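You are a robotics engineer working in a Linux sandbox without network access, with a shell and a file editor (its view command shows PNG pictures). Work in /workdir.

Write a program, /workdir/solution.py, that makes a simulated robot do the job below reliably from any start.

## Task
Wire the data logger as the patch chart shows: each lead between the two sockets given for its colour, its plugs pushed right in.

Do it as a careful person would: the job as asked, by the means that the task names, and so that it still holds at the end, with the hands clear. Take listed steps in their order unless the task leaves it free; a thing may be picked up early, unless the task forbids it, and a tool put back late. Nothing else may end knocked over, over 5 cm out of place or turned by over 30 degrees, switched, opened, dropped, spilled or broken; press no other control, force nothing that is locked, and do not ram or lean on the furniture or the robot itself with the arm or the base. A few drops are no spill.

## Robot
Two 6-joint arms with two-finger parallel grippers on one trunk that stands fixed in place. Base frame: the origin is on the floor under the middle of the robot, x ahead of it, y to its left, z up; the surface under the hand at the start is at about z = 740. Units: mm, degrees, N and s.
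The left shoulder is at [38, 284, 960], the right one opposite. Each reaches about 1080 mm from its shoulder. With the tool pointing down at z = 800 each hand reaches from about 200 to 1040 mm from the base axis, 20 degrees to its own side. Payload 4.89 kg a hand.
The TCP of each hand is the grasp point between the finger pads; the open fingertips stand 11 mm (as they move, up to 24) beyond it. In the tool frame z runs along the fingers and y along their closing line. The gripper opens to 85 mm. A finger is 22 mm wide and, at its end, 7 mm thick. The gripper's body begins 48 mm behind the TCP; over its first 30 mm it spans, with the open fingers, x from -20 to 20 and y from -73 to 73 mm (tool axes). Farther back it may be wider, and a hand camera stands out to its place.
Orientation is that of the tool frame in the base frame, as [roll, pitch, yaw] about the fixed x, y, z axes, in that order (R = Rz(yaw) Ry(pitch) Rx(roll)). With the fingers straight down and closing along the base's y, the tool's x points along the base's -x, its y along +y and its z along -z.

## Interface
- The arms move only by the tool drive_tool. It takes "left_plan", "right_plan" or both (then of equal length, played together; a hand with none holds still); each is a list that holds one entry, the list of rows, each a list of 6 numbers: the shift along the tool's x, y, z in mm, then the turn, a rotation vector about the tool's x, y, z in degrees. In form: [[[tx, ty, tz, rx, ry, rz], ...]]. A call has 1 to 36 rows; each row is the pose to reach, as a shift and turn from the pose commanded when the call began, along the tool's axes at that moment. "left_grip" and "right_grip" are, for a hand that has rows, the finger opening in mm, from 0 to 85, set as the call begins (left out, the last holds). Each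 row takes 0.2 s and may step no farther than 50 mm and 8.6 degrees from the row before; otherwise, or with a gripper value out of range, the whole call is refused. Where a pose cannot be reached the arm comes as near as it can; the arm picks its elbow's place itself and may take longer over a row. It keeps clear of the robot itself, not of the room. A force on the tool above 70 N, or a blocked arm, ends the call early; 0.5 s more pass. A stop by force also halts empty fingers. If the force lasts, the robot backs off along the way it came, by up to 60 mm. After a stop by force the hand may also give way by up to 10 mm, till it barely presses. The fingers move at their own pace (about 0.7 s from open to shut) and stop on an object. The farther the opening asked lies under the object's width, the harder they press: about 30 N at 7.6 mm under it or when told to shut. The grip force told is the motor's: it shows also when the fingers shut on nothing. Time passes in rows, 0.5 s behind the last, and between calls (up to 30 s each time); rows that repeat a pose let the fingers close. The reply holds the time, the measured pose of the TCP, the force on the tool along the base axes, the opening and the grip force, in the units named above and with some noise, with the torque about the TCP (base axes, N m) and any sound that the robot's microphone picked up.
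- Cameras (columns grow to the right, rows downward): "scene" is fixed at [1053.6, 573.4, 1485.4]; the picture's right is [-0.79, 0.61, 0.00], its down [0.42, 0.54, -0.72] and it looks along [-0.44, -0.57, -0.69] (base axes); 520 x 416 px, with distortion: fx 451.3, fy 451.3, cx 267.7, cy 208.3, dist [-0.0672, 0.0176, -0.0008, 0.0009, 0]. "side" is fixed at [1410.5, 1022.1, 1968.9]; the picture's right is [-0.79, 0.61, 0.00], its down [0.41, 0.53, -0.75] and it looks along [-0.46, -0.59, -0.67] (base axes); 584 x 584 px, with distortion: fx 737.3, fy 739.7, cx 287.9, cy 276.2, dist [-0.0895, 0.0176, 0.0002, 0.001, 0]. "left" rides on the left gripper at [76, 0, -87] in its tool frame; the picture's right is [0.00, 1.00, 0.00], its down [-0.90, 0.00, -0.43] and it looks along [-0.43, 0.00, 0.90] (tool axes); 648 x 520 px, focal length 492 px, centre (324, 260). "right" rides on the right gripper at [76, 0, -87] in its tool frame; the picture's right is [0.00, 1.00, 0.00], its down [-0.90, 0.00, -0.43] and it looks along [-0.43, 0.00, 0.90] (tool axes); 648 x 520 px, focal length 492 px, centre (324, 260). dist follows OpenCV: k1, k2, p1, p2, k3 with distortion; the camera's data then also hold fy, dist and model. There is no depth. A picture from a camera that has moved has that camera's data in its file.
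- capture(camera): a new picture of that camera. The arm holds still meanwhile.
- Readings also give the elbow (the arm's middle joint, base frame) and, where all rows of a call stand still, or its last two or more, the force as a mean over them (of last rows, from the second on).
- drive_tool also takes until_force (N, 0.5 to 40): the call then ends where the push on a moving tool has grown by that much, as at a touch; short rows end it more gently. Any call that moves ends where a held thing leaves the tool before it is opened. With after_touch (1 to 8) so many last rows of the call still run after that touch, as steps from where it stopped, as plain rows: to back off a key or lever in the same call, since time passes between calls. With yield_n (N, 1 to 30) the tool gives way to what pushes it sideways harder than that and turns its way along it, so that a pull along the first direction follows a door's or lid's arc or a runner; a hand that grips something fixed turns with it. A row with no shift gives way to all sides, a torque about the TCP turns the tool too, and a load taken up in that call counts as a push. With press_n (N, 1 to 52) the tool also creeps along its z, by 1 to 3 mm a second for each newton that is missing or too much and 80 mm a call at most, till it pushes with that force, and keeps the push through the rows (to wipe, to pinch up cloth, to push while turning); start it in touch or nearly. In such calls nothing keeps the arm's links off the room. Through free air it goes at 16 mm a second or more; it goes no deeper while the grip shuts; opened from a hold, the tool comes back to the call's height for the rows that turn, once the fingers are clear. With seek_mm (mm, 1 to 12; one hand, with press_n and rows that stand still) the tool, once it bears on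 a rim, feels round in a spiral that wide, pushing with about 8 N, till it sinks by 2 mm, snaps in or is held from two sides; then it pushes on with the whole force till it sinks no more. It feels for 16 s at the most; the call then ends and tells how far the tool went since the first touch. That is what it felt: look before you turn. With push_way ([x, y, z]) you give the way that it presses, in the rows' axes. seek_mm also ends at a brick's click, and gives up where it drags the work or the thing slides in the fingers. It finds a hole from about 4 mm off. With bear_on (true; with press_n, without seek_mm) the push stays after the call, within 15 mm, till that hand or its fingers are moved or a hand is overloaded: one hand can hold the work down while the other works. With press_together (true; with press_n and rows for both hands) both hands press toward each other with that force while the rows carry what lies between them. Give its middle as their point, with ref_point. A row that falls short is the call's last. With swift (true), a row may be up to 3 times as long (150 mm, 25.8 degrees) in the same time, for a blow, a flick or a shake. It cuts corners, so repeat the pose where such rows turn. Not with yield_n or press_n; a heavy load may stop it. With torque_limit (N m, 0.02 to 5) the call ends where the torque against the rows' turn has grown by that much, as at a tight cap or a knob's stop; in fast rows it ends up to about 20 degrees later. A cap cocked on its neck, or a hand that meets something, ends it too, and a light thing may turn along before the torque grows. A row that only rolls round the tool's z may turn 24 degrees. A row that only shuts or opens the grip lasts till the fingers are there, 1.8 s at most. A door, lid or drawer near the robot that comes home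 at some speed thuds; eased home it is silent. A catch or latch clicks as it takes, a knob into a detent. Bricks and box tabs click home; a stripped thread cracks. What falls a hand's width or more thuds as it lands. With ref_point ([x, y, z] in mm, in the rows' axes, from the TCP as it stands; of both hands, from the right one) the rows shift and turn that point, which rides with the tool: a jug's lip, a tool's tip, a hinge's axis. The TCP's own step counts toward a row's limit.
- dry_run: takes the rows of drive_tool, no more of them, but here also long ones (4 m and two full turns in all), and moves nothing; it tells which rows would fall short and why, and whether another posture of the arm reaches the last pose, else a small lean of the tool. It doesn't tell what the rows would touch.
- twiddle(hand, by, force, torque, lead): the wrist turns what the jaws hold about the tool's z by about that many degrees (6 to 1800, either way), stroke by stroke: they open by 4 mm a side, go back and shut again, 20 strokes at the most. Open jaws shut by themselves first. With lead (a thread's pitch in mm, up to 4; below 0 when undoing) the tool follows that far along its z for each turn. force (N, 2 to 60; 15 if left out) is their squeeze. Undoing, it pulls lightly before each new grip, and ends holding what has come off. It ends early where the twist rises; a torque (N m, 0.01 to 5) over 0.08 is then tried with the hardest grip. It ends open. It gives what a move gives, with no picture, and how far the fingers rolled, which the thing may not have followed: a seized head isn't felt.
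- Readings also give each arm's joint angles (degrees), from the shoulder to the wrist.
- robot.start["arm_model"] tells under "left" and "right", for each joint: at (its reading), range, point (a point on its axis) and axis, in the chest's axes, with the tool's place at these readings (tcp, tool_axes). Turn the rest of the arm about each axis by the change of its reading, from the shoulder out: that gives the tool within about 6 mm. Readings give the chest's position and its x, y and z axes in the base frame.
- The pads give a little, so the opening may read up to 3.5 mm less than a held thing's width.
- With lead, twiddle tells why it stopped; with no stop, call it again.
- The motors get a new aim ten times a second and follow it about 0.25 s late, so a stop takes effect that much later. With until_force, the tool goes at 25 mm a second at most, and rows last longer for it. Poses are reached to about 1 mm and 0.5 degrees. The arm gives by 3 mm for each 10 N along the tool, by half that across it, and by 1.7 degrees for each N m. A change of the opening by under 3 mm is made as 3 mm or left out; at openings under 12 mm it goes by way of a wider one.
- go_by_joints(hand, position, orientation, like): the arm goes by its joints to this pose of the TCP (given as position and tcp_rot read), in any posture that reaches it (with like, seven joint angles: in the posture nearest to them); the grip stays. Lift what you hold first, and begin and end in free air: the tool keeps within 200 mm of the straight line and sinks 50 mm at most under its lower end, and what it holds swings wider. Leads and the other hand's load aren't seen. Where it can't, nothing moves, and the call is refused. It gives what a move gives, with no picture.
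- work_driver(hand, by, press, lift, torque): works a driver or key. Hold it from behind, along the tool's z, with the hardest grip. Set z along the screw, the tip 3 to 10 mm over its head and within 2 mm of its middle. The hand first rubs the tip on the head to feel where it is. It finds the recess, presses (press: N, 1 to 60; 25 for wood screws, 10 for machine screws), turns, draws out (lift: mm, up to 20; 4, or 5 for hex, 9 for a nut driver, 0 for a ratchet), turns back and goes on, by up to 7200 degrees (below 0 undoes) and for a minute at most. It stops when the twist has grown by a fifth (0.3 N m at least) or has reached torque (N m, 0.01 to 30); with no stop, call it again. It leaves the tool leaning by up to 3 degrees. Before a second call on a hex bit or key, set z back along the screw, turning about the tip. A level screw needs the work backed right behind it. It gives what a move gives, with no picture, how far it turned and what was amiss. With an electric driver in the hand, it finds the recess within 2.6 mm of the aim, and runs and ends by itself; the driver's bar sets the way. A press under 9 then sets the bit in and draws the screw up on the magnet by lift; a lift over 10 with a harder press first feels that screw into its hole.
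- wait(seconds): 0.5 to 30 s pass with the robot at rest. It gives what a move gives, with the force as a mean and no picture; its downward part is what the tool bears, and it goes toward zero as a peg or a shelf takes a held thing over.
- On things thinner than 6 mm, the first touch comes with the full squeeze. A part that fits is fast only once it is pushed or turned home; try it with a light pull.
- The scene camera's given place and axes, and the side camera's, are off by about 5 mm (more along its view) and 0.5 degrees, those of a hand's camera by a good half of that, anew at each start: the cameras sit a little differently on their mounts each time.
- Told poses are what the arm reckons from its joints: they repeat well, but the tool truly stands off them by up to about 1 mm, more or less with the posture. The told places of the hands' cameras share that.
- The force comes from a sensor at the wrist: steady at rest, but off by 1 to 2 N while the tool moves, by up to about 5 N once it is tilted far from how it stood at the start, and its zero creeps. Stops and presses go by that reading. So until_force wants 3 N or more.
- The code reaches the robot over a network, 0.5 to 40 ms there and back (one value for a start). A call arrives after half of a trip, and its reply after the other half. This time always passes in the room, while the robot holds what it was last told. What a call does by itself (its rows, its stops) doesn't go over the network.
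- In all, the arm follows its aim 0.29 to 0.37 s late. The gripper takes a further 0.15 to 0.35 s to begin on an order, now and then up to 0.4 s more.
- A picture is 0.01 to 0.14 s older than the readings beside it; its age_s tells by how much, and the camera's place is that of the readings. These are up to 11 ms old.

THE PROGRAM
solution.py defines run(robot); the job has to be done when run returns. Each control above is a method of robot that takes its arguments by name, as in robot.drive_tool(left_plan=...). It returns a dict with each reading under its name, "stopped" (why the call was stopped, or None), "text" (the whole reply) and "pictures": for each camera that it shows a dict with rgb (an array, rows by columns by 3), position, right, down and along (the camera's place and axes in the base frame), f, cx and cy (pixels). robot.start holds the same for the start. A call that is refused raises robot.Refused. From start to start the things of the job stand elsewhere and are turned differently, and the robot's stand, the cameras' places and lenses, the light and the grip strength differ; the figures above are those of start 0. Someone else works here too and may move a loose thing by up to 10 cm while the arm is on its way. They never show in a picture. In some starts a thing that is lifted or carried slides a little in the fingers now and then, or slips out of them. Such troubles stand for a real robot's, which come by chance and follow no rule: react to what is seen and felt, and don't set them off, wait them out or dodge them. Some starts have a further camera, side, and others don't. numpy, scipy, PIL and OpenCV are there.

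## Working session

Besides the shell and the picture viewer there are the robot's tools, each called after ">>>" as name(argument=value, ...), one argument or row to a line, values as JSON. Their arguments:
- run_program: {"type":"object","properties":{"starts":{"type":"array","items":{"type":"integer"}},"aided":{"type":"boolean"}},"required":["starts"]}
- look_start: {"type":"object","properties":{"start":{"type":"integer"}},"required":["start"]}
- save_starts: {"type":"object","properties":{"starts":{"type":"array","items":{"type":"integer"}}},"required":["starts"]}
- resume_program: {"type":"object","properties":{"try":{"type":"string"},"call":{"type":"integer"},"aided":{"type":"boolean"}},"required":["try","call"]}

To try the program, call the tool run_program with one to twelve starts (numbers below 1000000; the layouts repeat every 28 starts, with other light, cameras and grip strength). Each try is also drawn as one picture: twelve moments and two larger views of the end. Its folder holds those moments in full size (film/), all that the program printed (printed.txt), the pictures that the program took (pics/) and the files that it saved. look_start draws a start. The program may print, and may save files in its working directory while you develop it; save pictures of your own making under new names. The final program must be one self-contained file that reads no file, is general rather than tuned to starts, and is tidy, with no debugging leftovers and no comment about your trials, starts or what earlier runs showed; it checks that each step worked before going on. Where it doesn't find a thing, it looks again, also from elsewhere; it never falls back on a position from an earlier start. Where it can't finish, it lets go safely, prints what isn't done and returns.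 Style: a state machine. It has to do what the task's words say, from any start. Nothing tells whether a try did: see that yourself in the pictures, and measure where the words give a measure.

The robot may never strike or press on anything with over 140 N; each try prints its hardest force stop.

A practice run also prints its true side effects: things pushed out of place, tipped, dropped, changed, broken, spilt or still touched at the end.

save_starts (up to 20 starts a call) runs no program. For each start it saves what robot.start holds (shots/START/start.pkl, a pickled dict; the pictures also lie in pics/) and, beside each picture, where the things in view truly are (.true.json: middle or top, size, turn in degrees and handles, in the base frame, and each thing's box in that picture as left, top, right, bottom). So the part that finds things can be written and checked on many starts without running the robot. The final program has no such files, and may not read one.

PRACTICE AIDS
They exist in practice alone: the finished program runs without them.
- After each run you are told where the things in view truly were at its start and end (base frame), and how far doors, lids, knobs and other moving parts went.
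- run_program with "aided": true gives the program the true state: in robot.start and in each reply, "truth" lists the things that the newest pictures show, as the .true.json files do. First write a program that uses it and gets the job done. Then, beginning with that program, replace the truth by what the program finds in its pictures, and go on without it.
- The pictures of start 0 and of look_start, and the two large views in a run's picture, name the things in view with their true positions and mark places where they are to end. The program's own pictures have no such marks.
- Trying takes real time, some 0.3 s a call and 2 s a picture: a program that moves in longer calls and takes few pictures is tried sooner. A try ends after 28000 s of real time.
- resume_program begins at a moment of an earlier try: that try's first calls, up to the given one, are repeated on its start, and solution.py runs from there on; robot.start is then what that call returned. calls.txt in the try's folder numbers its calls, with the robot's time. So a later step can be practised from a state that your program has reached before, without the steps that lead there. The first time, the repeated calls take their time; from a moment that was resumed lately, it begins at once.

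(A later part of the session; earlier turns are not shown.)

```bash
cd /workdir; sed -n 1,330p src/h_job.py
```

```text
# ---------------------------------------------------------------- the job

class Job:
    """The state machine: each state is a method that returns the next one, or None at the end.

    A finished lead's loop would bury the loose plugs in front of its sockets, so these are first laid farther out.
    A lead that crosses another may be hooked into it, so it is lifted free on the way to its first socket.
    """

    def __init__(self, robot):
        self.arms = Arm(robot, "left"), Arm(robot, "right")
        self.arm, self.place, self.sightings, self.wiring = self.arms[0], None, [], {}
        self.loose, self.tried, self.loose_fits, self.contacts, self.far_sockets = [], [], set(), set(), set()
        self.attempts, self.searches, self.moves_aside, self.draws, self.pushes = (Counter() for _ in range(5))
        self.looks, self.inspections, self.stirred = 0, 0, True
        self.plug = self.socket = self.aside = self.inserter = self.clutter = self.pick = self.rest = None
        self.held = self.seat = self.row_here = self.trail = None

    @property
    def row(self):
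        return self.place.row

    def sockets_of(self, colour):
        return sorted(socket for socket in self.wiring if self.wiring[socket] == colour)

    def empty_sockets(self, colour):
        return [socket for socket in self.sockets_of(colour) if socket not in self.place.seated]

    def loose_plugs(self, colour):
        return [plug for plug in self.loose if plug.colour == colour]

    def entangled(self, colour):
        """Whether a lead has to be lifted free, and still can be."""
        return (any(colour in pair for pair in self.contacts) and len(self.empty_sockets(colour)) == 2
                and self.draws[colour] < 3)

    def tries(self, plug):
        """The grasps that have been tried on a plug where it lies; None for each time that there was none to try."""
        return [grasp for place, grasp in self.tried if length(place - plug.at(-BODY / 2)) < 10]

    # ------------------------------------------------------------ moving and looking

    def raised(self, pose, height):
        return pose.shifted(UP * max(self.row.bench + height - pose.position[2], 0.0))

    def doorstep(self):
        """The pose, well in front of the chart, by which an arm comes to the boxes and leaves them."""
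        return Pose(self.row.point(SOCKET_STEPS[-1] - 100, 150, 280), tool_axes(self.row.inward, 10))

    def park(self, arm):
        rest = Pose(np.array([300.0, 330.0 * arm.side, 1250.0]), tool_axes([-1, 0, 0], 0))
        if self.place:
            arm.move(self.raised(arm.pose, TRAVEL_HEIGHT), self.doorstep(), rest)
        else:
            arm.move(arm.pose.shifted((rest.position - arm.pose.position) * UP), rest)

    def use(self, arm):
        """Changes to this arm; its camera's place is measured on the sockets the first time."""
        if arm is not self.arm:
            self.park(self.arm)
            self.arm = arm
            arm.move(self.doorstep())
        if not arm.calibrated:
            sightings = []
            for along, distance, way, tilt in ((400, 280, 0, 30), (250, 260, 25, 28), (330, 170, 0, 15)):
                view = self.look_at(self.row.point(along, 20, 20), distance, way, tilt)
                sightings += [(view, rings) for rings in [measure_rings(view, self.row, 9.0)] if rings]
            if sightings:
                _, arm.mount = fit_row(sightings, self.row, arm.mount, free_row=False)
            arm.calibrated = True

    def travel(self, pose, opening):
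        """Takes the empty hand to a pose, over the boxes and the cords."""
        stations = self.raised(self.arm.pose, TRAVEL_HEIGHT), self.raised(pose, TRAVEL_HEIGHT), pose
        return self.arm.move(*stations, grip=opening)

    def look_at(self, target, distance, way, tilt):
        """A picture of the target from as nearly this side as the arm can reach."""
        changes = sorted(itertools.product((0, 20, -20, 40, -40, 60, -60), (0, 10, 20), (0, 40, 80, 160)),
                         key=lambda change: abs(change[0]) / 20 + change[1] / 8 + change[2] / 20)
        for swing, lean, nearer in changes:
            aim = target + nearer * unit((self.arm.shoulder - target) * [1, 1, 0])
            pose = viewing_pose(aim, distance, self.row.yaw + way + swing, tilt + lean)
            if self.place.fits(self.arm, pose, 85):
                self.travel(pose, 85)
                break
        return self.arm.look()

    def note_plugs(self, view):
        """The loose plugs in a picture; they replace what was known of that part of the bench."""
        plugs = self.place.lying(view)
        known = plugs + [old for old in self.loose if not in_sight(old, view, self.row)
                         and all(length(old.at(-BODY / 2) - new.at(-BODY / 2)) > 15 for new in plugs)]
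        self.loose = [plug for colour in COLOURS
                      for plug in [plug for plug in known if plug.colour == colour][:len(self.empty_sockets(colour))]]
        return plugs

    def note_contacts(self, clutter):
        self.contacts |= {frozenset((clutter.plug.colour, other)) for other in clutter.touching(self.row)}

    def guarded(self, *stations, pace=10.0, force=14.0):
        """Moves with a plug in the hand; False if its cord caught on something or the plug was lost."""
        for station in stations:
            while not self.arm.move(station, pace=pace, until_force=force):
                if "left the tool" not in self.arm.stopped or self.arm.width < 1.0:
                    return False
        return True

    def pose_at(self, gap, height=0.0):
        """The pose that holds the plug's body this far before the socket."""
        front = self.row_here.sockets[self.socket] - gap * self.row.inward + height * UP
        return pose_that_puts(self.held, front, self.seat)

    def gap(self):
        return self.row_here.out(self.arm.pose.holding(self.held).front)

    def plug_in(self, view, socket):
        """The plug that stands in a socket in this picture, or None."""
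        self.row_here = row_nearby(view, self.row)
        home = Plug(self.row_here.sockets[socket], level_axes(self.row.inward), self.wiring[socket])
        plug = best_match(home, view, -np.arange(-1.0, PIN - 4), (-1.5, 0, 1.5), [0], (-30, -15, 0, 15, 30), [0], [0])
        plug = fit_plug(plug, [view], (2, 1, 0.3, 5, 1, 1))
        return plug if likeness(plug, view) > 0.4 and colour_of(plug, view) == plug.colour else None

    # ------------------------------------------------------------ states: getting to know the bench

    def find_boxes(self):
        self.park(self.arms[1])
        for x, y, way, pitch in ((680, 380, -90, 78), (680, 250, -90, 70), (520, 380, -70, 78), (680, 450, -105, 84)):
            self.arm.move(Pose(np.array([x, y, 1060.0]), tool_axes(direction(way), pitch)), grip=85)
            view = self.arm.look()
            row = find_row(view)
            if row and len(measure_rings(view, row, 9.0)) > 5:
                self.place = Workplace(row)
                self.refine_row(view)
                return self.read_wiring
        return self.finish

    def refine_row(self, view):
        rings = measure_rings(view, self.row, 9.0)
        if rings:
            self.sightings.append((view, rings))
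            self.place.row, self.arm.mount = fit_row(self.sightings, self.row, self.arm.mount)

    def read_wiring(self):
        for along, distance, way in ((310, 620, 0), (310, 520, 10), (420, 600, -10), (200, 600, 20)):
            chart_view = self.look_at(self.row.point(along, -170, 110), distance, way, 54)
            self.refine_row(chart_view)
            chart = find_chart(chart_view)
            if chart is None:
                continue
            views = []
            for place, reach, side, tilt in (((80, 40, 10), 280, 35, 28), ((310, 40, 10), 270, 0, 30),
                                             ((540, 40, 10), 280, -35, 28), ((330, 10, 20), 180, 0, 15)):
                views.append(self.look_at(self.row.point(*place), reach, side + way, tilt))
                self.refine_row(views[-1])
            for view in (chart_view, *views):
                view.remount(self.arm.mount)
            self.arm.calibrated, self.place.card = True, Card(chart_view, chart[0])
            labels = socket_labels(views, self.row)
            self.wiring = labels and read_chart(chart_view, *chart, labels) or {}
            if self.wiring:
                for view in views[:3]:
                    self.note_plugs(view)
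                return self.survey
        return self.finish

    def survey(self):
        """Looks down on the loose leads, for their plugs and for where their cords cross."""
        self.use(self.arms[0])
        for along in (560, 320, 80):
            if any(abs(self.row.along(plug.front) - along) < 180 for plug in self.loose) or not self.place.seated:
                view = self.look_at(self.row.point(along, 170, 0), 400, 0, 8)
                for plug in self.note_plugs(view):
                    self.note_contacts(Clutter(view, plug))
        self.far_sockets = {socket for socket in set(self.wiring) - self.place.seated
                            if inserting_arm(self.place, self.arms[:1], socket) is None}
        self.stirred = False
        return self.choose

    # ------------------------------------------------------------ states: choosing the next plug

    def open_leads(self):
        """The far sources come first, since the hand has to lean over their neighbours; a stubborn lead waits."""
        leads = [self.wiring[source] for source in SOURCES if self.empty_sockets(self.wiring[source])]
        return sorted((lead for lead in leads if self.attempts[lead] < MOST_ATTEMPTS),
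                      key=lambda lead: self.attempts[lead] // 12)

    def pairs(self, lead):
        """Plugs with their sockets: the cord stays untwisted, and first goes the plug that won't pass over its mate."""
        plugs = sorted(self.loose_plugs(lead), key=lambda plug: self.row.along(plug.at(-BOOT_END)))
        sockets = self.empty_sockets(lead)

        def cost(pair):
            trip = SOCKET_STEPS[pair[1]] - self.row.along(pair[0].at(-BOOT_END))
            passes = (trip if pair[1] == sockets[0] else -trip) > 15 and not self.entangled(lead)
            return abs(trip) + 1000 * passes + 500 * (pair[1] in self.far_sockets)

        if len(plugs) < len(sockets):
            return sorted(itertools.product(plugs, sockets), key=cost)[:1]
        return sorted(zip(plugs, sockets), key=cost)

    def in_the_way(self, lead):
        """Plugs of other leads that this lead's cord would come to lie on, with their sockets."""
        span = [*SOCKET_STEPS[self.sockets_of(lead)], *(self.row.along(plug.front) for plug in self.loose_plugs(lead))]
        pairs = [pair for other in self.open_leads() if other != lead and self.moves_aside[other] < 9
                 for pair in self.pairs(other) if len(self.tries(pair[0])) < 3]
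        ends = np.array([(PIN, 0, 0), (-BOOT_END, 0, 0)])
        return sorted((pair for pair in pairs if self.row.out(pair[0].place(ends)).min() < LOOP_REACH
                       and min(span) - 20 < self.row.along(pair[0].at(-BODY / 2)) < max(span) + 20),
                      key=lambda pair: -self.row.along(pair[0].front))

    def unseen(self):
        """The leads with a loose plug whose place isn't known, as long as it is worth looking for it."""
        leads = self.open_leads()
        return [lead for lead in leads if len(self.loose_plugs(lead)) < len(self.empty_sockets(lead))
                and (self.searches[lead] < 3 or lead == leads[0] and not self.loose_plugs(lead))]

    def next_errand(self):
        """The plug to take next, its socket, and whether it is only to be laid aside; or None."""
        lead = self.open_leads()[0]
        own = sorted(self.pairs(lead), key=lambda pair: len(self.tries(pair[0])) // 3)
        errands = [(*pair, True) for pair in self.in_the_way(lead)] + [(*pair, False) for pair in own]
        return errands[0] if errands else None

    def choose(self):
        if not self.open_leads():
            return self.inspect
        if self.stirred:
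            return self.survey
        if self.unseen():
            return self.search
        self.plug, self.socket, self.aside = self.next_errand()
        (self.moves_aside if self.aside else self.attempts)[self.plug.colour] += 1
        return self.study

    def search(self):
        """Looks over the bench for a lead's plugs, from its sockets outward, each time from another side."""
        self.use(self.arms[0])
        lead = self.unseen()[0]
        way, tilt = ((0, 10), (25, 22), (-25, 5), (-45, 22))[self.searches[lead] % 4]
        self.searches[lead] += 1
        known = [self.row.along(plug.front) for plug in self.loose_plugs(lead)]
        middle = np.mean(known or SOCKET_STEPS[self.sockets_of(lead)])
        for aside, out in ((0, 160), (-190, 160), (190, 160), (0, 60), (-380, 160), (380, 160), (0, 270)):
            if -130 < middle + aside < SOCKET_STEPS[-1] + 160:
                self.note_plugs(self.look_at(self.row.point(middle + aside, out, 0), 290, way, tilt))
            if len(self.loose_plugs(lead)) == len(self.empty_sockets(lead)):
                return self.choose
        self.attempts[lead] += 4 * (lead == self.open_leads()[0])
        return self.choose

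    def study(self):
        """Looks closely at the plug and what lies around it, and decides how to take it."""
        self.use(self.arms[0])
        way, tilt = ((0, 5), (25, 12), (-25, 0))[self.looks % 3]
        self.looks += 1
        view = self.look_at(self.plug.at(-BOOT_END), 230, way, tilt)
        plugs = self.note_plugs(view)
        errand = self.open_leads() and not self.unseen() and self.next_errand()
        if not errand or not any(errand[0] is plug for plug in plugs) or length(errand[0].front - self.plug.front) > 75:
            return self.choose
        self.plug, self.socket, self.aside = errand

        others = [plug for plug in self.loose + plugs if plug is not self.plug]
        self.clutter = Clutter(view, self.plug, others + self.place.standing() + self.place.standing(20.0))
        self.note_contacts(self.clutter)
        self.inserter = inserting_arm(self.place, self.arms, self.socket)
        socket, tried = None if self.aside else self.socket, list(filter(None, self.tries(self.plug)))
        self.pick = self.inserter and choose_pick(self.place, self.arms, self.clutter, socket, self.inserter, tried)
        self.tried.append((self.plug.at(-BODY / 2), self.pick and self.pick.grasp))
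        if self.pick is None:
            return self.choose
        return self.approach if self.pick.direct else self.find_rest

    def find_rest(self):
        """Looks for a place to lay the plug, where it is out of the way or can be taken better."""
        anchors = [self.row.sockets[socket] - BOOT_END * self.row.inward
                   for socket in self.sockets_of(self.plug.colour) if socket in self.place.seated]
        takers, waiting = (self.inserter, self.arms[0]), None
        if self.aside:
            queue = [self.row.along(plug.front) for plug, _ in self.in_the_way(self.open_leads()[0])]
            takers, waiting = self.arms[:1], sum(along < self.row.along(self.plug.front) for along in queue)
        self.rest = choose_rest(self.place, self.pick, takers, self.clutter, anchors, waiting)
        if self.rest:
            view = self.look_at(self.row.point(self.row.along(self.rest.front), 200, 0), 320, 0, 0)
            clutter = Clutter(view, self.plug, self.clutter.others)
            self.rest = choose_rest(self.place, self.pick, takers, clutter, anchors, waiting)
        return self.approach if self.rest else self.choose

    # ------------------------------------------------------------ states: picking a plug up and laying it down

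    def approach(self):
        """A last look from just above tells whether the plug still lies there."""
        pick = self.pick
        self.use(pick.arm)
        hover = above(pick.pose, HOVER)
        if not self.travel(hover, pick.grasp.opening) or length(self.arm.pose.position - hover.position) > 15:
            return self.choose
        if pick.grasp.on_cord:
            return self.grip
        view = self.arm.look()
        plug = best_match(pick.plug, view, np.arange(-6, 7, 2), np.arange(-4.5, 5, 1.5), [0], [0], (0, 6), (-5, 0, 5))
        pick.plug = plug = fit_plug(plug, [view], (3, 3, 0.5, 0.1, 2, 6))
        if likeness(plug, view) < 0.42 or colour_of(plug, view) != plug.colour or turned_round(plug, view):
            return self.choose
        return self.grip

    def grip(self):
        arm, pick, grasp = self.arm, self.pick, self.pick.grasp
        level = Plug(pick.plug.front * [1, 1, 0] + (self.row.bench + BODY_HALF) * UP,
                     level_axes(pick.plug.forward * [1, 1, 0]), pick.plug.colour)
        pose = grasp.pose(level)
        arm.move(above(pose, 40))
        landed = arm.move(pose, pace=5, until_force=6)
        if arm.pose.position[2] - pose.position[2] > 4:
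            self.retreat(above(arm.pose, HOVER))
            return self.choose
        if not landed:
            arm.move(arm.pose.shifted(0.4 * UP))
        arm.grip(0)
        narrowest, widest = (12.5, 19.0) if grasp.on_body else (1.8, 9.5)
        if not narrowest < arm.width < widest:
            return self.let_go
        self.held = arm.pose.held(pose.holding(grasp.held(level)))
        if grasp.on_body:
            view, expected = arm.look(), arm.pose.holding(self.held)
            plug = best_match(expected, view, np.arange(-5, 5.1), (-1, 0, 1), [0], [0], (0, 6), (-2, 0, 2))
```

```bash
cd /workdir; sed -n 330,600p src/h_job.py; cat dev/hook.py
```

```text
            plug = best_match(expected, view, np.arange(-5, 5.1), (-1, 0, 1), [0], [0], (0, 6), (-2, 0, 2))
            plug = fit_plug(plug, [view], (3, 1.5, 0.8, 0.1, 2.5, 2), expected)
            if cord_between_fingers(plug, view, grasp) or (pick.direct and arm.width > 15.2):
                return self.let_go
            self.held = arm.pose.held(plug)
        self.loose, self.looks = [plug for plug in self.loose if plug is not self.plug], 0
        return self.lift

    def lift(self):
        """Draws the plug out from under the cords that lie on it and raises it; what stays on the pin is tipped off."""
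        arm, pick = self.arm, self.pick
        ahead = self.clutter.crossings[self.clutter.crossings > pick.grasp.along]
        start, needed = arm.pose.shifted(1.5 * UP), PIN + 12 - ahead.min() if len(ahead) else 0.0
        back = np.clip(OUTMOST + 40 - self.row.out(self.plug.at(-BOOT_END)), 0.0, needed)
        if not self.guarded(start.shifted(-back * pick.plug.forward)):
            back = 0.0
            self.guarded(start)
        if not self.guarded(arm.pose.shifted(30 * UP)):
            return self.put_down
        self.trail = [arm.pose]
        tipped = Pose(arm.pose.position + 25 * UP, turn(pick.plug.axes[:, 1], 40) @ arm.pose.axes)
        if back < needed - 10 and self.place.fits(arm, tipped, 2 * BODY_HALF):
            self.guarded(tipped, self.trail[0])
        if not pick.direct:
            return self.shift
        return self.draw_out if self.entangled(self.plug.colour) and arm is self.arms[0] else self.carry

    def hang(self, along, out, height, way=0.0):
        return self.guarded(hanging_pose(self.place, self.arm, self.held, self.row.point(along, out, height), way))

    def draw_out(self):
        """Lifts the lead by this plug until it hangs free of the cords that it crossed."""
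        colour = self.plug.colour
        self.draws[colour] += 1
        self.stirred = True
        along = np.mean([self.row.along(plug.at(-BOOT_END)) for plug in (self.plug, *self.loose_plugs(colour))])
        if not all(self.hang(along, 170, height) for height in (200, 350, HANG_HEIGHT)):
            return self.take_back
        self.contacts = {pair for pair in self.contacts if colour not in pair}
        return self.land

    def land(self):
        """Looks for room and lowers the dangling plug there: onto its pin, then tipped outward, the cord in a bow."""
        row, colour = self.row, self.plug.colour
        second = next(socket for socket in self.empty_sockets(colour) if socket != self.socket)
        side = 1 if SOCKET_STEPS[second] < 400 else -1
        self.hang(SOCKET_STEPS[second] + 240 * side, 280, HANG_HEIGHT, way=35 * side)
        self.loose = [plug for plug in self.loose if plug.colour != colour]
        takers = self.arms[::-1] if second in self.far_sockets else self.arms[:1]
        mate = choose_landing(row, takers, Clutter(self.arm.look(), self.plug, self.loose), self.socket, second)
        self.loose.append(mate)
        along, out = row.along(mate.front), row.out(mate.front)
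        side = np.sign(SOCKET_STEPS[self.socket] - along)
        path = ((0, -40, HANG_HEIGHT), (0, -40, 420), (0, -10, 370), (0, 50, 300), (30, 90, 220), (110, 70, 150))
        if all(self.hang(along + side * aside, out + outward, height) for aside, outward, height in path):
            return self.carry
        return self.take_back

    def shift(self):
        """Takes the plug over its resting place, so that it comes down backward and lies straight."""
        over = pose_that_puts(self.held, self.rest.front + 35 * UP + 12 * self.rest.forward, self.rest.axes)
        if self.guarded(over):
            self.guarded(pose_that_puts(self.held, self.rest.front + 6 * UP, self.rest.axes))
        return self.put_down

    def put_down(self):
        """Lowers the plug onto the bench where it is."""
        plug = self.arm.pose.holding(self.held)
        front = plug.front * [1, 1, 0] + (self.row.bench + BODY_HALF + 0.5) * UP
        self.plug = Plug(front, level_axes(plug.forward * [1, 1, 0]), plug.colour)
        self.guarded(self.arm.pose.shifted(front - plug.front), pace=5, force=6)
        self.loose.insert(0, self.plug)
        self.let_go()
        self.note_plugs(self.look_at(self.plug.at(-BODY), 260, 0, 5))
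        return self.choose

    def let_go(self):
        """Opens and draws back; far enough to feel a cord on the fingers, where they held more than a plug's body."""
        arm = self.arm
        clean = self.pick.grasp.on_body and abs(arm.width - 2 * BODY_HALF) < 1.2
        arm.grip(max(self.pick.grasp.opening, arm.width + 7))
        self.retreat(above(arm.pose, HOVER))
        high = arm.drawn_in(Pose(self.raised(arm.pose, 240).position, arm.pose.axes))
        if not clean and self.place.fits(arm, high, arm.width, spare=0.0):
            self.retreat(high)
        return self.choose

    def retreat(self, *stations):
        """Takes the open hand away; where a cord has caught on it, the fingers are tipped so that it slides off."""
        arm = self.arm
        for side in (0, 25, -25):
            if arm.move(*stations, pace=8, until_force=10):
                return
            slack = Pose(arm.pose.position - 10 * UP + side * self.row.rightward, tool_axes(self.row.inward, -10))
            if slack.position[2] > self.row.bench + 60 and self.place.fits(arm, slack, arm.width):
                arm.move(slack, pace=8, until_force=14)
            stations = [above(arm.pose, HOVER)]

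    # ------------------------------------------------------------ states: putting it in

    def carry(self):
        """Goes inward before it goes along the row, which keeps the cord off the plugs that wait farther out."""
        arm, row = self.arm, self.row
        self.row_here, self.seat = row, self.place.seat(arm, self.held, self.socket)
        if self.seat is None:
            return self.take_back
        plug, over = arm.pose.holding(self.held), self.pose_at(PIN + AIM_OUT, 45)
        height = 85.0 if len(self.empty_sockets(plug.colour)) == 1 else 130.0
        inward = pose_that_puts(self.held, row.point(row.along(plug.front), min(row.out(plug.front), 110), height),
                                plug.axes)
        for station in (inward if arm.reaches(inward) else self.raised(arm.pose, 100), over):
            if not self.guarded(station):
                return self.take_back
            self.trail.append(station)
        return self.aim if self.guarded(self.pose_at(PIN + AIM_OUT, AIM_UP)) else self.take_back

    def take_back(self):
        """Brings the plug back the way it came."""
        if self.arm.width < BODY_HALF:
            return self.let_go
        self.guarded(*reversed(self.trail))
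        return self.put_down

    def aim(self):
        """Measures the socket and the held plug in one picture."""
        arm = self.arm
        view, expected = arm.look(), arm.pose.holding(self.held)
        self.row_here = row_nearby(view, self.row)
        plug = best_match(expected, view, np.arange(-8, 8.1), [0], (-4, -2, 0, 2, 4), [0], (-10, 0, 10), [0])
        plug = fit_plug(plug, [view], (3, 1, 1.0, 0.1, 2.5, 1.5), expected)
        if arm.width < BODY_HALF or likeness(plug, view) < 0.35:
            return self.take_back
        self.held = arm.pose.held(plug)
        self.seat = self.place.seat(arm, self.held, self.socket, start=(PIN + 10, 4))
        return self.take_back if self.seat is None else self.enter

    def enter(self):
        """Brings the pin into the hole, and feels for the hole where the pin meets the rim."""
        arm, gate = self.arm, self.pose_at(PIN + 3)
        arm.snapped = False
        if not arm.move(self.pose_at(PIN + 10, 4), gate, pace=6, until_force=10):
            return self.withdraw
        arm.settle(gate)
        arm.move(self.pose_at(PIN - 16), pace=3, until_force=9)
        if self.gap() > PIN - 8:
            arm.move(arm.pose.shifted((self.gap() - PIN - 1.5) * self.row.inward))
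            arm.drive([arm.aim] * 2, press_n=14, seek_mm=6, push_way=list(self.row.inward @ arm.aim.axes))
        return self.withdraw if self.gap() > PIN - 8 else self.push

    def withdraw(self):
        self.arm.move(self.arm.pose.shifted(min(self.gap() - PIN - 15, 0) * self.row.inward), pace=8)
        return self.take_back

    def push(self):
        """Pushes harder each time, until the plug is heard to snap in."""
        self.arm.push(self.row.inward, self.gap() + 11, until_force=36)
        for distance in (15, 19):
            if not self.arm.snapped and self.gap() < 12:
                self.arm.push(self.row.inward, distance)
        return self.check

    def check(self):
        """Lets go and looks whether the plug stands in its socket, and how far."""
        arm, (forward, _, up) = self.arm, self.seat.T
        arm.grip(RELEASE)
        self.retreat(arm.pose.shifted(14 * up - 4 * forward), arm.pose.shifted(45 * up - 35 * forward))
        self.plug = self.plug_in(arm.look(), self.socket) or self.second_look(self.socket)
        if self.plug is None:
            self.place.seated.discard(self.socket)
            return self.choose
        self.stirred |= self.empty_sockets(self.plug.colour) == [self.socket]
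        self.place.seated.add(self.socket)
        return self.judge()

    def second_look(self, socket):
        for way in (0, 30, -30):
            plug = self.plug_in(self.look_at(self.row.sockets[socket] - 20 * self.row.inward, 190, way, 18), socket)
            if plug:
                return plug
        return None

    def judge(self):
        """The next state, now that the plug has been seen in its socket."""
        self.loose_fits.discard(self.socket)
        if self.row_here.out(self.plug.front) < HOME_GAP + 0.3 * self.pushes[self.socket]:
            return self.choose
        self.loose_fits.add(self.socket)
        self.pushes[self.socket] += 1
        return self.reseat if self.pushes[self.socket] < 5 else self.choose

    def reseat(self):
        """Takes a plug that isn't right in by its boot, so that the fingers push on the back of its body."""
        plug = Plug(self.plug.front, level_axes(self.row.inward), self.plug.colour)
        gap = self.row_here.out(plug.front)
        for arm, pitch in itertools.product(self.arms, (30, 22, 40, 15)):
            axes = tool_axes(plug.forward, pitch)
            self.held = Pose(plug.at(-BODY - 2) - UP - axes @ [11, 0, fingertip(RELEASE)], axes).held(plug)
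            self.seat = self.place.seat(arm, self.held, self.socket, gap, start=(gap + 20, 40))
            if self.seat is not None:
                break
        else:
            return self.choose
        self.use(arm)
        pose = self.pose_at(gap)
        self.travel(above(pose, HOVER), RELEASE)
        if not arm.move(pose, pace=5, until_force=8):
            return self.check
        arm.grip(0)
        arm.snapped = False
        return self.push

    # ------------------------------------------------------------ states: the end

    def inspect(self):
        """Looks at every socket once more; what has come loose meanwhile is done again."""
        self.inspections += 1
        if self.inspections > 5:
            return self.finish
        self.use(self.arms[0])
        for group in np.array_split(np.arange(len(SOCKET_STEPS)), 4):
            view = self.look_at(self.row.sockets[group].mean(axis=0) - 20 * self.row.inward, 220, 0, 18)
            for self.socket in sorted(self.place.seated.intersection(group)):
                self.plug = self.plug_in(view, self.socket)
                if self.plug is None or self.row_here.out(self.plug.front) > HOME_GAP:
                    self.plug = self.second_look(self.socket)
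                if self.plug is None:
                    self.place.seated.discard(self.socket)
                    return self.choose
                if self.judge() == self.reseat:
                    return self.reseat
        return self.finish

    def finish(self):
        self.park(self.arm)
        if not self.wiring:
            print("Not done: the boxes or the chart could not be made out, so no lead is plugged in.")
        for socket, colour in sorted(self.wiring.items()):
            if socket not in self.place.seated:
                print(f"Not done: socket {socket + 1} from the left lacks its {colour} plug.")
            elif socket in self.loose_fits:
                print(f"Not done: the {colour} plug in socket {socket + 1} from the left isn't right in.")


def run(robot):
    job = Job(robot)
    state = job.find_boxes
    while state:
        state = state()


# ---- development hook
import pickle, time as _time
np.set_printoptions(precision=1, suppress=True, linewidth=200)
_LOG = open("log.txt", "w"); _SNAP = []; _G = dict(truth=None, t=0, n=0)
def _log(*a): print(*a, file=_LOG, flush=True)
_KNOWN = ("time", "left_", "right_", "chest", "left joints", "right joints")
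class _Spy:
    def __init__(s, r): s._r = r; s.start = r.start; s.Refused = r.Refused
    def __getattr__(s, name):
        f = getattr(s._r, name)
        def g(**k):
            o = f(**k); _G["n"] += 1
            if name == "capture":
                _G["truth"] = o.get("truth"); _log(f"   #{_G['n']} capture")
            else:
                _G["t"] = o["time"]; h = "left" if "left_plan" in k else "right"
                extra = [l[:150].replace("the force on the tool changed by as much as was asked", "TOUCH").split("; the commanded")[0] for l in o["text"].splitlines() if not l.startswith(_KNOWN) and not l.startswith("truth")]
                _log(f"   #{_G['n']} t{o['time']} {h[0]} rows{len(k.get(h+'_plan',[[]])[0])}", {a: b for a, b in k.items() if "plan" not in a and a != "push_way"} or "", o[h + "_position"], "f", o.get(h + "_mean force", o[h + "_wrist_force"]), "w", o[h + "_gripper_width"], o[h + "_gripper_force"], *extra)
            return o
        return g
_move = Arm.move
def _checked_move(self, *st, **k):
    ok = _move(self, *st, **k)
    e, a = length(self.pose.position - st[-1].position), angle_between(self.pose.axes, st[-1].axes)
    if ok and (e > 3 or a > 2): _log(f"      SHORT by {e:.1f} mm {a:.1f} deg")
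    return ok
Arm.move = _checked_move
def _true(plug):
    T = _G["truth"]
    if not T or plug is None: return ""
    T = T["things"] if isinstance(T, dict) else T
    T = [t for t in T if t["name"] == f"{plug.colour} plug"]
    if not T: return ""
    t = min(T, key=lambda t: length(np.array(t["centre"]) - plug.at(-5)))
    e = (plug.at(-5) - np.array(t["centre"])) @ level_axes(plug.forward)
    return f"ERR {e} yaw {wrap(heading(plug.forward) - t['yaw'] - 90):.1f} tilt est {np.degrees(np.arcsin(plug.forward[2])):.1f} true {90 - t['tilt']} at {t['centre']}"
def _p(p): return p and (p.front, p.axes, p.colour)
def _w(j, p): return f"{p.colour}({j.row.along(p.front):.0f},{j.row.out(p.front):.0f},{wrap(heading(p.forward) - j.row.yaw):.0f})"
def run(robot):
    job = Job(_Spy(robot)); state = job.find_boxes; t0 = _time.time(); trace = []; picks = 0
    while state:
        name = state.__name__; c0 = _time.process_time()
        _log(f"[{name}] t={_G['t']}")
        state = state()
        j = job
        if name == "read_wiring" and j.wiring: _log(j.row, j.arm.mount, "".join(j.wiring[i][0] for i in sorted(j.wiring)))
        if name in ("read_wiring", "search", "put_down", "survey", "land") and j.wiring: _log("   loose", *[_w(j, p) for p in j.loose], "contacts", ["/".join(p) for p in j.contacts], j.far_sockets)
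        if name == "choose":
            if state == j.study: _log("=== socket", j.socket, j.plug.colour, "aside" if j.aside else "seat"); trace.append(f"\n#{_G['n']} {j.socket}{'~' if j.aside else ''} {_w(j, j.plug)}:")
        else: trace.append("rest" if name == "find_rest" else name[:4])
        if name in ("study", "find_rest") and state == j.approach:
            if j.pick.direct: j.rest = j.pick.plug
            g = j.pick.grasp; picks += 1
            _log("  ", j.arm.name, g, "direct", j.pick.direct, "crossings", j.clutter.crossings, _w(j, j.plug), "rest", _w(j, j.rest), _true(j.plug))
            trace.append(f"{j.arm.name[0]}({g.along:.0f},{g.pitch},{g.yaw},{g.roll:.0f},{g.lift}){'' if j.pick.direct else '>' + _w(j, j.rest)[len(j.plug.colour):]}")
        if name == "approach": _log("  ", j.pick.plug.front, _true(j.pick.plug))
        if name == "land": trace.append(_w(j, j.loose[-1]))
        if name == "grip": trace.append(f"{j.arm.width}")
        if name in ("grip", "aim") and j.held is not None and state in (j.lift, j.enter): _log("   held", j.held.front, j.held.forward * 57.3, _true(j.arm.pose.holding(j.held)), "rowshift", j.row_here and j.row_here.first - j.row.first)
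        if name in ("enter", "push"): _log(f"   gap {j.gap():.1f}")
        if name == "check" and j.plug: _log(f"   seen gap {j.row_here.out(j.plug.front):.1f}", _true(j.plug), j.row_here.first - j.row.first); trace.append(f"{j.row_here.out(j.plug.front):.1f}")
        _SNAP.append(dict(state=name, n=_G["n"], socket=j.socket, arm=j.arm.name, mount=j.arm.mount, width=j.arm.width, pose=(j.arm.pose.position, j.arm.pose.axes), row=j.place and (j.row.first, j.row.yaw), row_here=j.row_here and j.row_here.first,
                          plug=_p(j.plug), held=_p(j.held), pick=j.pick and _p(j.pick.plug), rest=_p(j.rest), loose=[_p(p) for p in j.loose], truth=_G["truth"], seated=j.place and set(j.place.seated)))
        pickle.dump(_SNAP, open("snap.pkl", "wb")); open("trace.txt", "w").write(" ".join(trace) + "\n")
        if _G["t"] > 3600 and state == j.choose: state = j.finish
    print("seated", job.place and len(job.place.seated), "picks", picks, "sim", _G["t"], "real", round(_time.time() - t0))
```

```bash
cd /workdir; cat src/e_plug.py; cat dev/sheet.py dev/ortho.py dev/ed.py; ls dev runs | head -150 | tr '\n' ' '
```

```text
# ---------------------------------------------------------------- plugs in pictures

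@dataclass
class Plug:
    """The middle of the body's front, and the plug's axes: along the pin, to the left and up. Both may be stacks."""
    front: np.ndarray
    axes: np.ndarray
    colour: str = None

    @property
    def forward(self):
        return self.axes[..., 0]

    def at(self, along):
        return self.front + along * self.forward

    def place(self, points):
        """Points given in the plug's own axes, in the base frame."""
        return self.front[..., None, :] + points @ np.swapaxes(self.axes, -1, -2)

    def moved(self, steps):
        """Shifted along its own axes and turned about the middle of its body."""
        axes = self.axes @ Rotation.from_rotvec(steps[..., 3:], degrees=True).as_matrix()
        return Plug(self.at(-BODY / 2) + steps[..., :3] @ self.axes.T + BODY / 2 * axes[..., 0], axes, self.colour)

    def pick(self, index):
        return Plug(self.front[index], self.axes[index], self.colour)

    def over(self, points, margin):
        """Whether points lie in the plug or under it."""
        along, left, up = np.moveaxis((points - self.front) @ self.axes, -1, 0)
        half = margin + np.where((along < margin) & (along > -BODY - margin), BODY_HALF, PIN_RADIUS + 0.5)
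        return (along < PIN + margin) & (along > -BOOT_END - margin) & (np.abs(left) < half) & (up < half)


def grazing(eye, circles, side):
    """In a cross-section made of circles (x, y, radius): where the eye's ray grazes one side, and the normal there."""
    circles = np.array(circles, float)
    normals = side * unit((circles[:, :2] - eye[..., None, :])[..., ::-1] * [-1, 1])
    points = circles[:, :2] + circles[:, 2:] * normals
    outermost = ((points - circles[:, :2].mean(axis=0)) * normals).sum(axis=-1).argmax(axis=-1)[..., None, None]
    return (np.take_along_axis(values, outermost, axis=-2)[..., 0, :] for values in (points, normals))


def outline(plug, view):
    """Pixels on the plug's silhouette, and the outward normals there: body, then boot, then pin."""
    eye = np.einsum("...i,...ij->...j", view.position - plug.front, plug.axes)
    core, points, normals, tangents = BODY_HALF - BODY_ROUND, [], [], []

    def add(axis, places, point, normal):
        for place in places:
            points.append(np.insert(point, axis, place, axis=-1))
            normals.append(np.insert(normal, axis, 0.0, axis=-1))
            tangents.append(np.eye(3)[axis])

    section = [(y, z, BODY_ROUND) for y in (core, -core) for z in (core, -core)]
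    profile = [(-BODY_ROUND, core, BODY_ROUND), (BODY_ROUND - BODY, core, BODY_ROUND),
               (0, PIN_RADIUS - 0.3, 0), (-BODY, BOOT_RADII[0] - 0.3, 0)]
    for side in (1, -1):
        add(0, np.linspace(-4, 4 - BODY, 6), *grazing(eye[..., 1:], section, side))
    for side in (1, -1):
        add(1, (-2.4, -0.8, 0.8, 2.4), *grazing(eye[..., ::2], profile, side))
    across = unit(eye[..., :0:-1] * [-1, 1])
    for side, share in itertools.product((1, -1), (0.35, 0.6, 0.85)):
        add(0, [-BODY - share * (BOOT_END - BODY)], side * across * np.interp(share, (0, 1), BOOT_RADII), side * across)
    ahead = np.broadcast_to([1.0, 0.0], across.shape)
    add(1, (-0.7, 0.7), ahead * -BOOT_END + [0, CORD_RADIUS], -ahead)
    for side in (1, -1):
        add(0, np.linspace(11, PIN - 3, 5), side * across * PIN_RADIUS, side * across)
    add(1, (-0.6, 0.6), ahead * PIN + np.sign(PIN - eye[..., :1]) * [0, PIN_RADIUS - 1], ahead)

    points, normals = np.stack(points, axis=-2), np.stack(normals, axis=-2)
    pixels = view.project(plug.place(points))
    across = unit((view.project(plug.place(points + tangents)) - pixels)[..., ::-1] * [-1, 1])
    outward = ((view.project(plug.place(points + normals)) - pixels) * across).sum(axis=-1, keepdims=True)
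    return pixels, across * np.sign(outward)


BODY_SIDES, BODY_EDGE, BOOT_EDGE, PIN_EDGE = slice(0, 12), slice(0, 20), slice(20, 28), slice(28, 40)


def likeness(plug, view):
    """About 1 for a plug that shows well: edges along the outline, a body that stands out, a dark boot, a bare pin."""
    pixels, normals = outline(plug, view)
    doubled = np.stack([normals[..., 0] ** 2 - normals[..., 1] ** 2, 2 * normals.prod(axis=-1)], axis=-1)
    glaring = sample(view.glare, pixels)
    edges = ((sample(view.edges, pixels) * doubled).sum(axis=-1) + 0.3 * glaring).mean(axis=-1)

    step = 1.3 * normals * view.focus / np.linalg.norm(plug.front - view.position, axis=-1)[..., None, None]
    inside, outside = (pixels - step)[..., BODY_EDGE, :], (pixels + step)[..., BODY_EDGE, :]
    coloured = sample(view.vivid, inside) - 0.5 * sample(view.vivid, outside) + 0.3 * glaring[..., BODY_EDGE]
    body = plug.place(np.array([(x, y, 5.5) for x in (-4, -11, -19, -26) for y in (-4.0, 0, 4.0)]))
    top = np.median(view.sample(view.light, body), axis=-1)
    lighter = np.clip((top[..., None] - sample(view.light, outside) - 0.03) / 0.12, -1, 1).mean(axis=-1)
    grey = np.maximum(lighter, 0.6 * view.sample(view.glare, body).mean(axis=-1))
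    grey -= 1.5 * view.sample(view.vivid, body).mean(axis=-1)

    boot = plug.place(np.array([(-34, 0, 3), (-36, 0, 2.5), (-38, 0, 2.5)]))
    contrast = top - np.median(view.sample(view.light, boot), axis=-1)
    dark = np.clip(contrast / 0.45, 0, 1) * np.clip(1.5 - view.sample(view.vivid, boot).min(axis=-1), 0, 1)
    painted = view.sample(view.vivid, plug.place(np.array([(x, 0, 1.5) for x in (9, 14, 19, 24)]))).mean(axis=-1)
    return edges + 0.4 * np.maximum(coloured.mean(axis=-1), 0.8 * grey) + 0.2 * dark - 0.15 * painted - 0.1


def best_match(plug, view, *ranges):
    """Of all shifts and turns in these six ranges, the likest."""
    trials = plug.moved(np.array(list(itertools.product(*ranges)), float))
    return trials.pick(likeness(trials, view).argmax())


def colour_of(plug, view):
    """Judged where the body and the cord are neither shining nor too bright for the camera."""
    pixels, normals = outline(plug, view)
    scale = view.focus / length(plug.front - view.position)
    rim = pixels[BODY_EDGE, None] - normals[BODY_EDGE, None] * (scale * np.array([[0.3], [1.0], [1.8], [2.6]]))
    shown = sample(view.glare, rim).min(axis=1) < 0.5
    if np.sum(sample(view.vivid, rim).max(axis=1) > 0.5) <= 0.45 * shown.sum():
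        return "grey"
    cord = view.project(plug.place(np.array([(x, y, 1.0) for x in (-42, -44, -46) for y in (-1, 0, 1)])))
    pixels = np.concatenate([rim.reshape(-1, 2), cord])
    hue, saturation, _ = cv2.cvtColor(sample(view.balanced, pixels)[None], cv2.COLOR_RGB2HSV)[0].T
    weights = saturation ** 2 * np.where(sample(view.rgb, pixels).max(axis=1) < 246, 1.0, 0.05)
    return max(HUES, key=lambda name: (weights * np.exp(-0.5 * (wrap(hue - HUES[name]) / 12) ** 2)).sum())


def edge_offsets(view, colour, pixels, normals, reach):
    """How far out along each normal the plug's edge lies, and how far that can be trusted."""
    offsets = np.arange(-2 * reach, 2 * reach + 0.25, 0.5)
    profiles = sample(view.balanced, pixels[:, None] + normals[:, None] * offsets[:, None])
    profiles /= profiles.max(axis=(1, 2), keepdims=True) + 30
    if colour != "grey":
        profiles[BODY_SIDES] /= profiles[BODY_SIDES].max(axis=2, keepdims=True) + 0.15
    tint = np.full(3, 1 / 3) if colour == "grey" else np.cos(np.radians(HUES[colour] - np.array([0, 120, 240])))
    levels = profiles.mean(axis=2)
    levels[BODY_EDGE] = -np.maximum.accumulate((profiles[BODY_EDGE] @ tint)[:, ::-1], axis=1)[:, ::-1]
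    slopes = levels[:, 2:] - levels[:, :-2]
    slopes[PIN_EDGE] = np.abs(slopes[PIN_EDGE])
    peaks = (slopes[:, 1:-1] >= slopes[:, :-2]) & (slopes[:, 1:-1] > np.maximum(slopes[:, 2:], 0))
    rating = peaks * slopes[:, 1:-1] * np.exp(-0.5 * (offsets[2:-2] / (0.7 * reach)) ** 2)
    lines, best = np.arange(len(pixels)), rating.argmax(axis=1)
    shift = peak_shift(slopes[lines, best], slopes[lines, best + 1], slopes[lines, best + 2])
    trust = rating[lines, best] / (rating[lines, best] + 0.03)
    trust[PIN_EDGE.start:-2] *= 0.3
    trust[BOOT_EDGE.start:BOOT_EDGE.stop - 2] *= 0.6
    return offsets[best + 2] + 0.5 * shift, trust


def fit_plug(plug, views, spread, expected=None):
    """Draws the outline onto the pictures' edges. `spread` tells how far the plug may be from the expected one."""
    expected, spread = expected or plug, np.asarray(spread, float)
    for reach in (2.5, 2.0, 1.5, 1.2, 1.0):
        off = np.concatenate([(plug.at(-BODY / 2) - expected.at(-BODY / 2)) @ plug.axes,
                              Rotation.from_matrix(expected.axes.T @ plug.axes).as_rotvec(degrees=True)])
        slopes, gaps = [np.diag(1 / spread)], [-off / spread]
        for view in views:
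            pixels, normals = outline(plug, view)
            scale = view.focus / length(plug.front - view.position)
            offsets, trust = edge_offsets(view, plug.colour, pixels, normals, max(2.0, reach * scale))
            trust = trust / np.hypot(0.5, offsets / reach ** 2)
            change = ((outline(plug.moved(0.1 * np.eye(6)), view)[0] - pixels) * normals).sum(axis=-1).T / 0.1
            slopes.append(change * trust[:, None])
            gaps.append(offsets * trust)
        plug = plug.moved(np.linalg.lstsq(np.concatenate(slopes), np.concatenate(gaps), rcond=None)[0])
    return plug


def turned_round(plug, view):
    """The plug end for end where the picture rather shows that, else None. A grey cord can pass for a pin."""
    def rating(trial):
        points = np.array([[(x, y, 2.0) for y in np.arange(-4.5, 5)] for x in (-45, -43, -37, -34)])
        cord, boot = view.sample(view.light, trial.place(points)).reshape(2, 2, -1).mean(axis=1)
        step = cord[1:-1] - np.max([boot[:-2], boot[1:-1], boot[2:]], axis=0)
        return likeness(trial, view) + step.max()

    turned = plug.moved(np.array([0, 0, 0, 0, 0, 180.0]))
    turned = best_match(turned, view, (-4, -2, 0, 2, 4), (-1.5, 0, 1.5), [0], [0], [0], (-4, 0, 4))
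    turned = fit_plug(turned, [view], (3, 3, 0.3, 0.1, 0.5, 8))
    return turned if rating(turned) > rating(plug) else None


def dark_spots(view, row):
    """Places on the bench that are dark over about a boot's size, the darkest first."""
    along, out = np.arange(-200.0, SOCKET_STEPS[-1] + 200), np.arange(-BOX_DEPTH, 340.0)
    points = grid(row.point(0, 0, BODY_HALF), row.rightward, -row.inward, along, out)
    light = view.sample(view.light, points)
    dip = cv2.GaussianBlur(light, (0, 0), 5.0) - cv2.GaussianBlur(light, (0, 0), 2.0)
    closed = cv2.morphologyEx(light, cv2.MORPH_CLOSE, np.ones((15, 15), np.uint8)) - light
    spots = (dip == cv2.dilate(dip, np.ones((5, 5), np.uint8))) & (dip > 0.04) & (closed > 0.15)
    spots = points[spots][np.argsort(-dip[spots])]
    return spots[view.shows(spots, 4) & ~view.hides(spots) & ~row.hides(spots, view.position)][:150]


def in_sight(plug, view, row):
    """Whether the body and the boot show in the picture, with the pin outside the boxes."""
    points = plug.place(np.array([(8.0, 0, 0), (-BODY / 2, 0, 0), (3 - BOOT_END, 0, 0)]))
    free = view.shows(points, 20) & ~view.hides(points) & ~row.hides(points, view.position)
    return free.all(axis=-1) & (row.distance(plug.at(PIN - 4)) > 0)


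def find_plugs(view, row):
    """The plugs that lie on the bench."""
    boots = dark_spots(view, row)
    if not len(boots):
        return []
    axes = level_axes(direction(np.arange(0, 360, 8)))
    trials = Plug(boots[:, None] + (BODY + 4.5) * axes[..., 0], np.broadcast_to(axes, (len(boots), *axes.shape)))
    rating, found = likeness(trials, view) * in_sight(trials, view, row), []
    for boot in np.argsort(-rating.max(axis=1))[:40]:
        plug = trials.pick((boot, rating[boot].argmax()))
        plug = best_match(plug, view, (-4, -2, 0, 2, 4), (-3, -1.5, 0, 1.5, 3), [0], [0], [0], (-8, -4, 0, 4, 8))
        plug = fit_plug(replace(plug, colour=colour_of(plug, view)), [view], (3, 3, 0.3, 0.1, 0.5, 8))
        found.append((likeness(plug, view) * in_sight(plug, view, row), plug))
    plugs = []
    for rating, plug in sorted(found, key=lambda pair: -pair[0]):
        middle = plug.at(-BODY / 2)
        if rating > 0.58 and not any(length(middle - other.at(-BODY / 2)) < 13 or other.over(plug.at(-BODY - 5), 5.0)
                                     for other in plugs):
            plug = turned_round(plug, view) or plug
            if likeness(plug, view) > 0.7 - 0.1 * view.sample(view.glare, middle + BODY_HALF * UP):
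                plugs.append(replace(plug, colour=colour_of(plug, view)))
    return plugs
# python dev/sheet.py RUN a-b|n1,n2 [al0,al1] [scale] [states]: rectified pictures of the bench
exec(open('/workdir/dev/ortho.py').read().split("if __name__")[0])
run=sys.argv[1];S=snaps(run);caps=[int(x) for x in re.findall(r'#(\d+) capture',open(f'/workdir/runs/{run}/log.txt').read())]
al=tuple(map(float,sys.argv[3].split(','))) if len(sys.argv)>3 else (-90,400);k=float(sys.argv[4]) if len(sys.argv)>4 else 0.9
states=sys.argv[5].split(',') if len(sys.argv)>5 else ('survey','put_down','study','find_rest','search','land')
st=lambda n:next((s for s in S if s['n']>=n),S[-1])
if '-' in sys.argv[2]:
    a,b=map(int,sys.argv[2].split('-'));ns=[n for n in caps if a<=n<=b and st(n)['state'] in states]
else: ns=list(map(int,sys.argv[2].split(',')))
ims=[]
for n in ns:
    s=st(n);v=runview(run,n,dict(s,vwidth=85 if s['state']!='land' else 14));im=ortho(Row(*s['row']),[v],k,al,(-5,380))
    if (im.max(axis=2)>0).mean()>0.25: ims.append(label(im,f"#{n} {s['state']}"))
show(ims[:20],max(1,int(1850/ims[0].shape[1])));print(len(ims))
exec(open('/workdir/dev/lib.py').read())
def ortho(row,views,k=1.0,al=(-90,790),ou=(-5,330)):
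    P=grid(row.point(0,0,3),row.rightward,-row.inward,np.arange(*al,1/k),np.arange(*ou,1/k))
    best=np.full(P.shape[:2],5e3);im=np.zeros(P.shape,np.float32)
    for v in views:
        d=np.linalg.norm(P-v.position,axis=-1)+1e4*(~v.shows(P)|v.hides(P))
        m=d<best;best[m]=d[m];im[m]=v.sample(v.rgb,P)[m]
    return np.clip(im[:,:,::-1],0,255).astype(np.uint8).copy()
def load_survey(run):
    d=pickle.load(open(f'/workdir/runs/{run}/survey.pkl','rb'));return Row(*d['row']),[View(p,d['mount']) for p in d['views']]
if __name__=='__main__':
    ims=[]
    for s in sys.argv[2].split(','):
        row,views=load_survey(f'{sys.argv[1]}_start{s}');ims.append(label(ortho(row,views[:3],1.0),s))
    show(ims,2)
def sub(f,a,b,n=1):
    f='/workdir/src/'+f+'.py' if '/' not in f else f
    s=open(f).read(); assert s.count(a)==n,(f,a,s.count(a)); open(f,'w').write(s.replace(a,b))
def between(f,a,b,new):
    """replaces from the start of a up to (not including) b"""
    f='/workdir/src/'+f+'.py'
    s=open(f).read(); assert s.count(a)==1,(a,s.count(a)); i=s.index(a); j=s.index(b,i) if b else len(s); open(f,'w').write(s[:i]+new+s[j:])
dev: att.py base.py build.sh cal006.pkl cam.py ed.py ex1.py ex2.py ex3.py ex4.py ex5.py ex6.py fake.py fixcal.py flip.pkl hook.py kin.py lib.py mont.py o2.py ortho.py pic.py plugs006.pkl sheet.py solution_010.py solution_013.py sum.py survey.py t.py t_card.py t_chart.py t_dims.py t_fk.py t_flip.py t_flip2.py t_hang.py t_hue.py t_ins.py t_pick.py t_plan.py t_plug.py t_plug2.py t_plug3.py t_reach.py t_right.py t_row.py t_row2.py t_touch.py tr.py v.py v2.py v3.py  runs: 003_start0 004_start0 005_start0 006_start1 006_start17 006_start20 006_start22 006_start26 006_start4 006_start7 006_start8 007_start0 008_start10 008_start2 008_start3 008_start5 008_start6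 008_start9 009_start0 009_start1 010_start0 010_start1 010_start2 010_start3 010_start4 010_start7 011_start4 012_start4 013_start10 013_start11 013_start12 013_start17 013_start2 013_start20 013_start3 013_start4 013_start5 013_start6 013_start8 013_start9 014_start0 014_start1 014_start11 014_start14 014_start15 014_start16 014_start18 014_start19 014_start20 014_start4 014_start6 014_start7 015_start11 015_start15 015_start4 015_start7 016_start0 016_start1 016_start11 016_start14 016_start15 016_start16 016_start18 016_start19 016_start20 016_start4 016_start6 016_start7 
```

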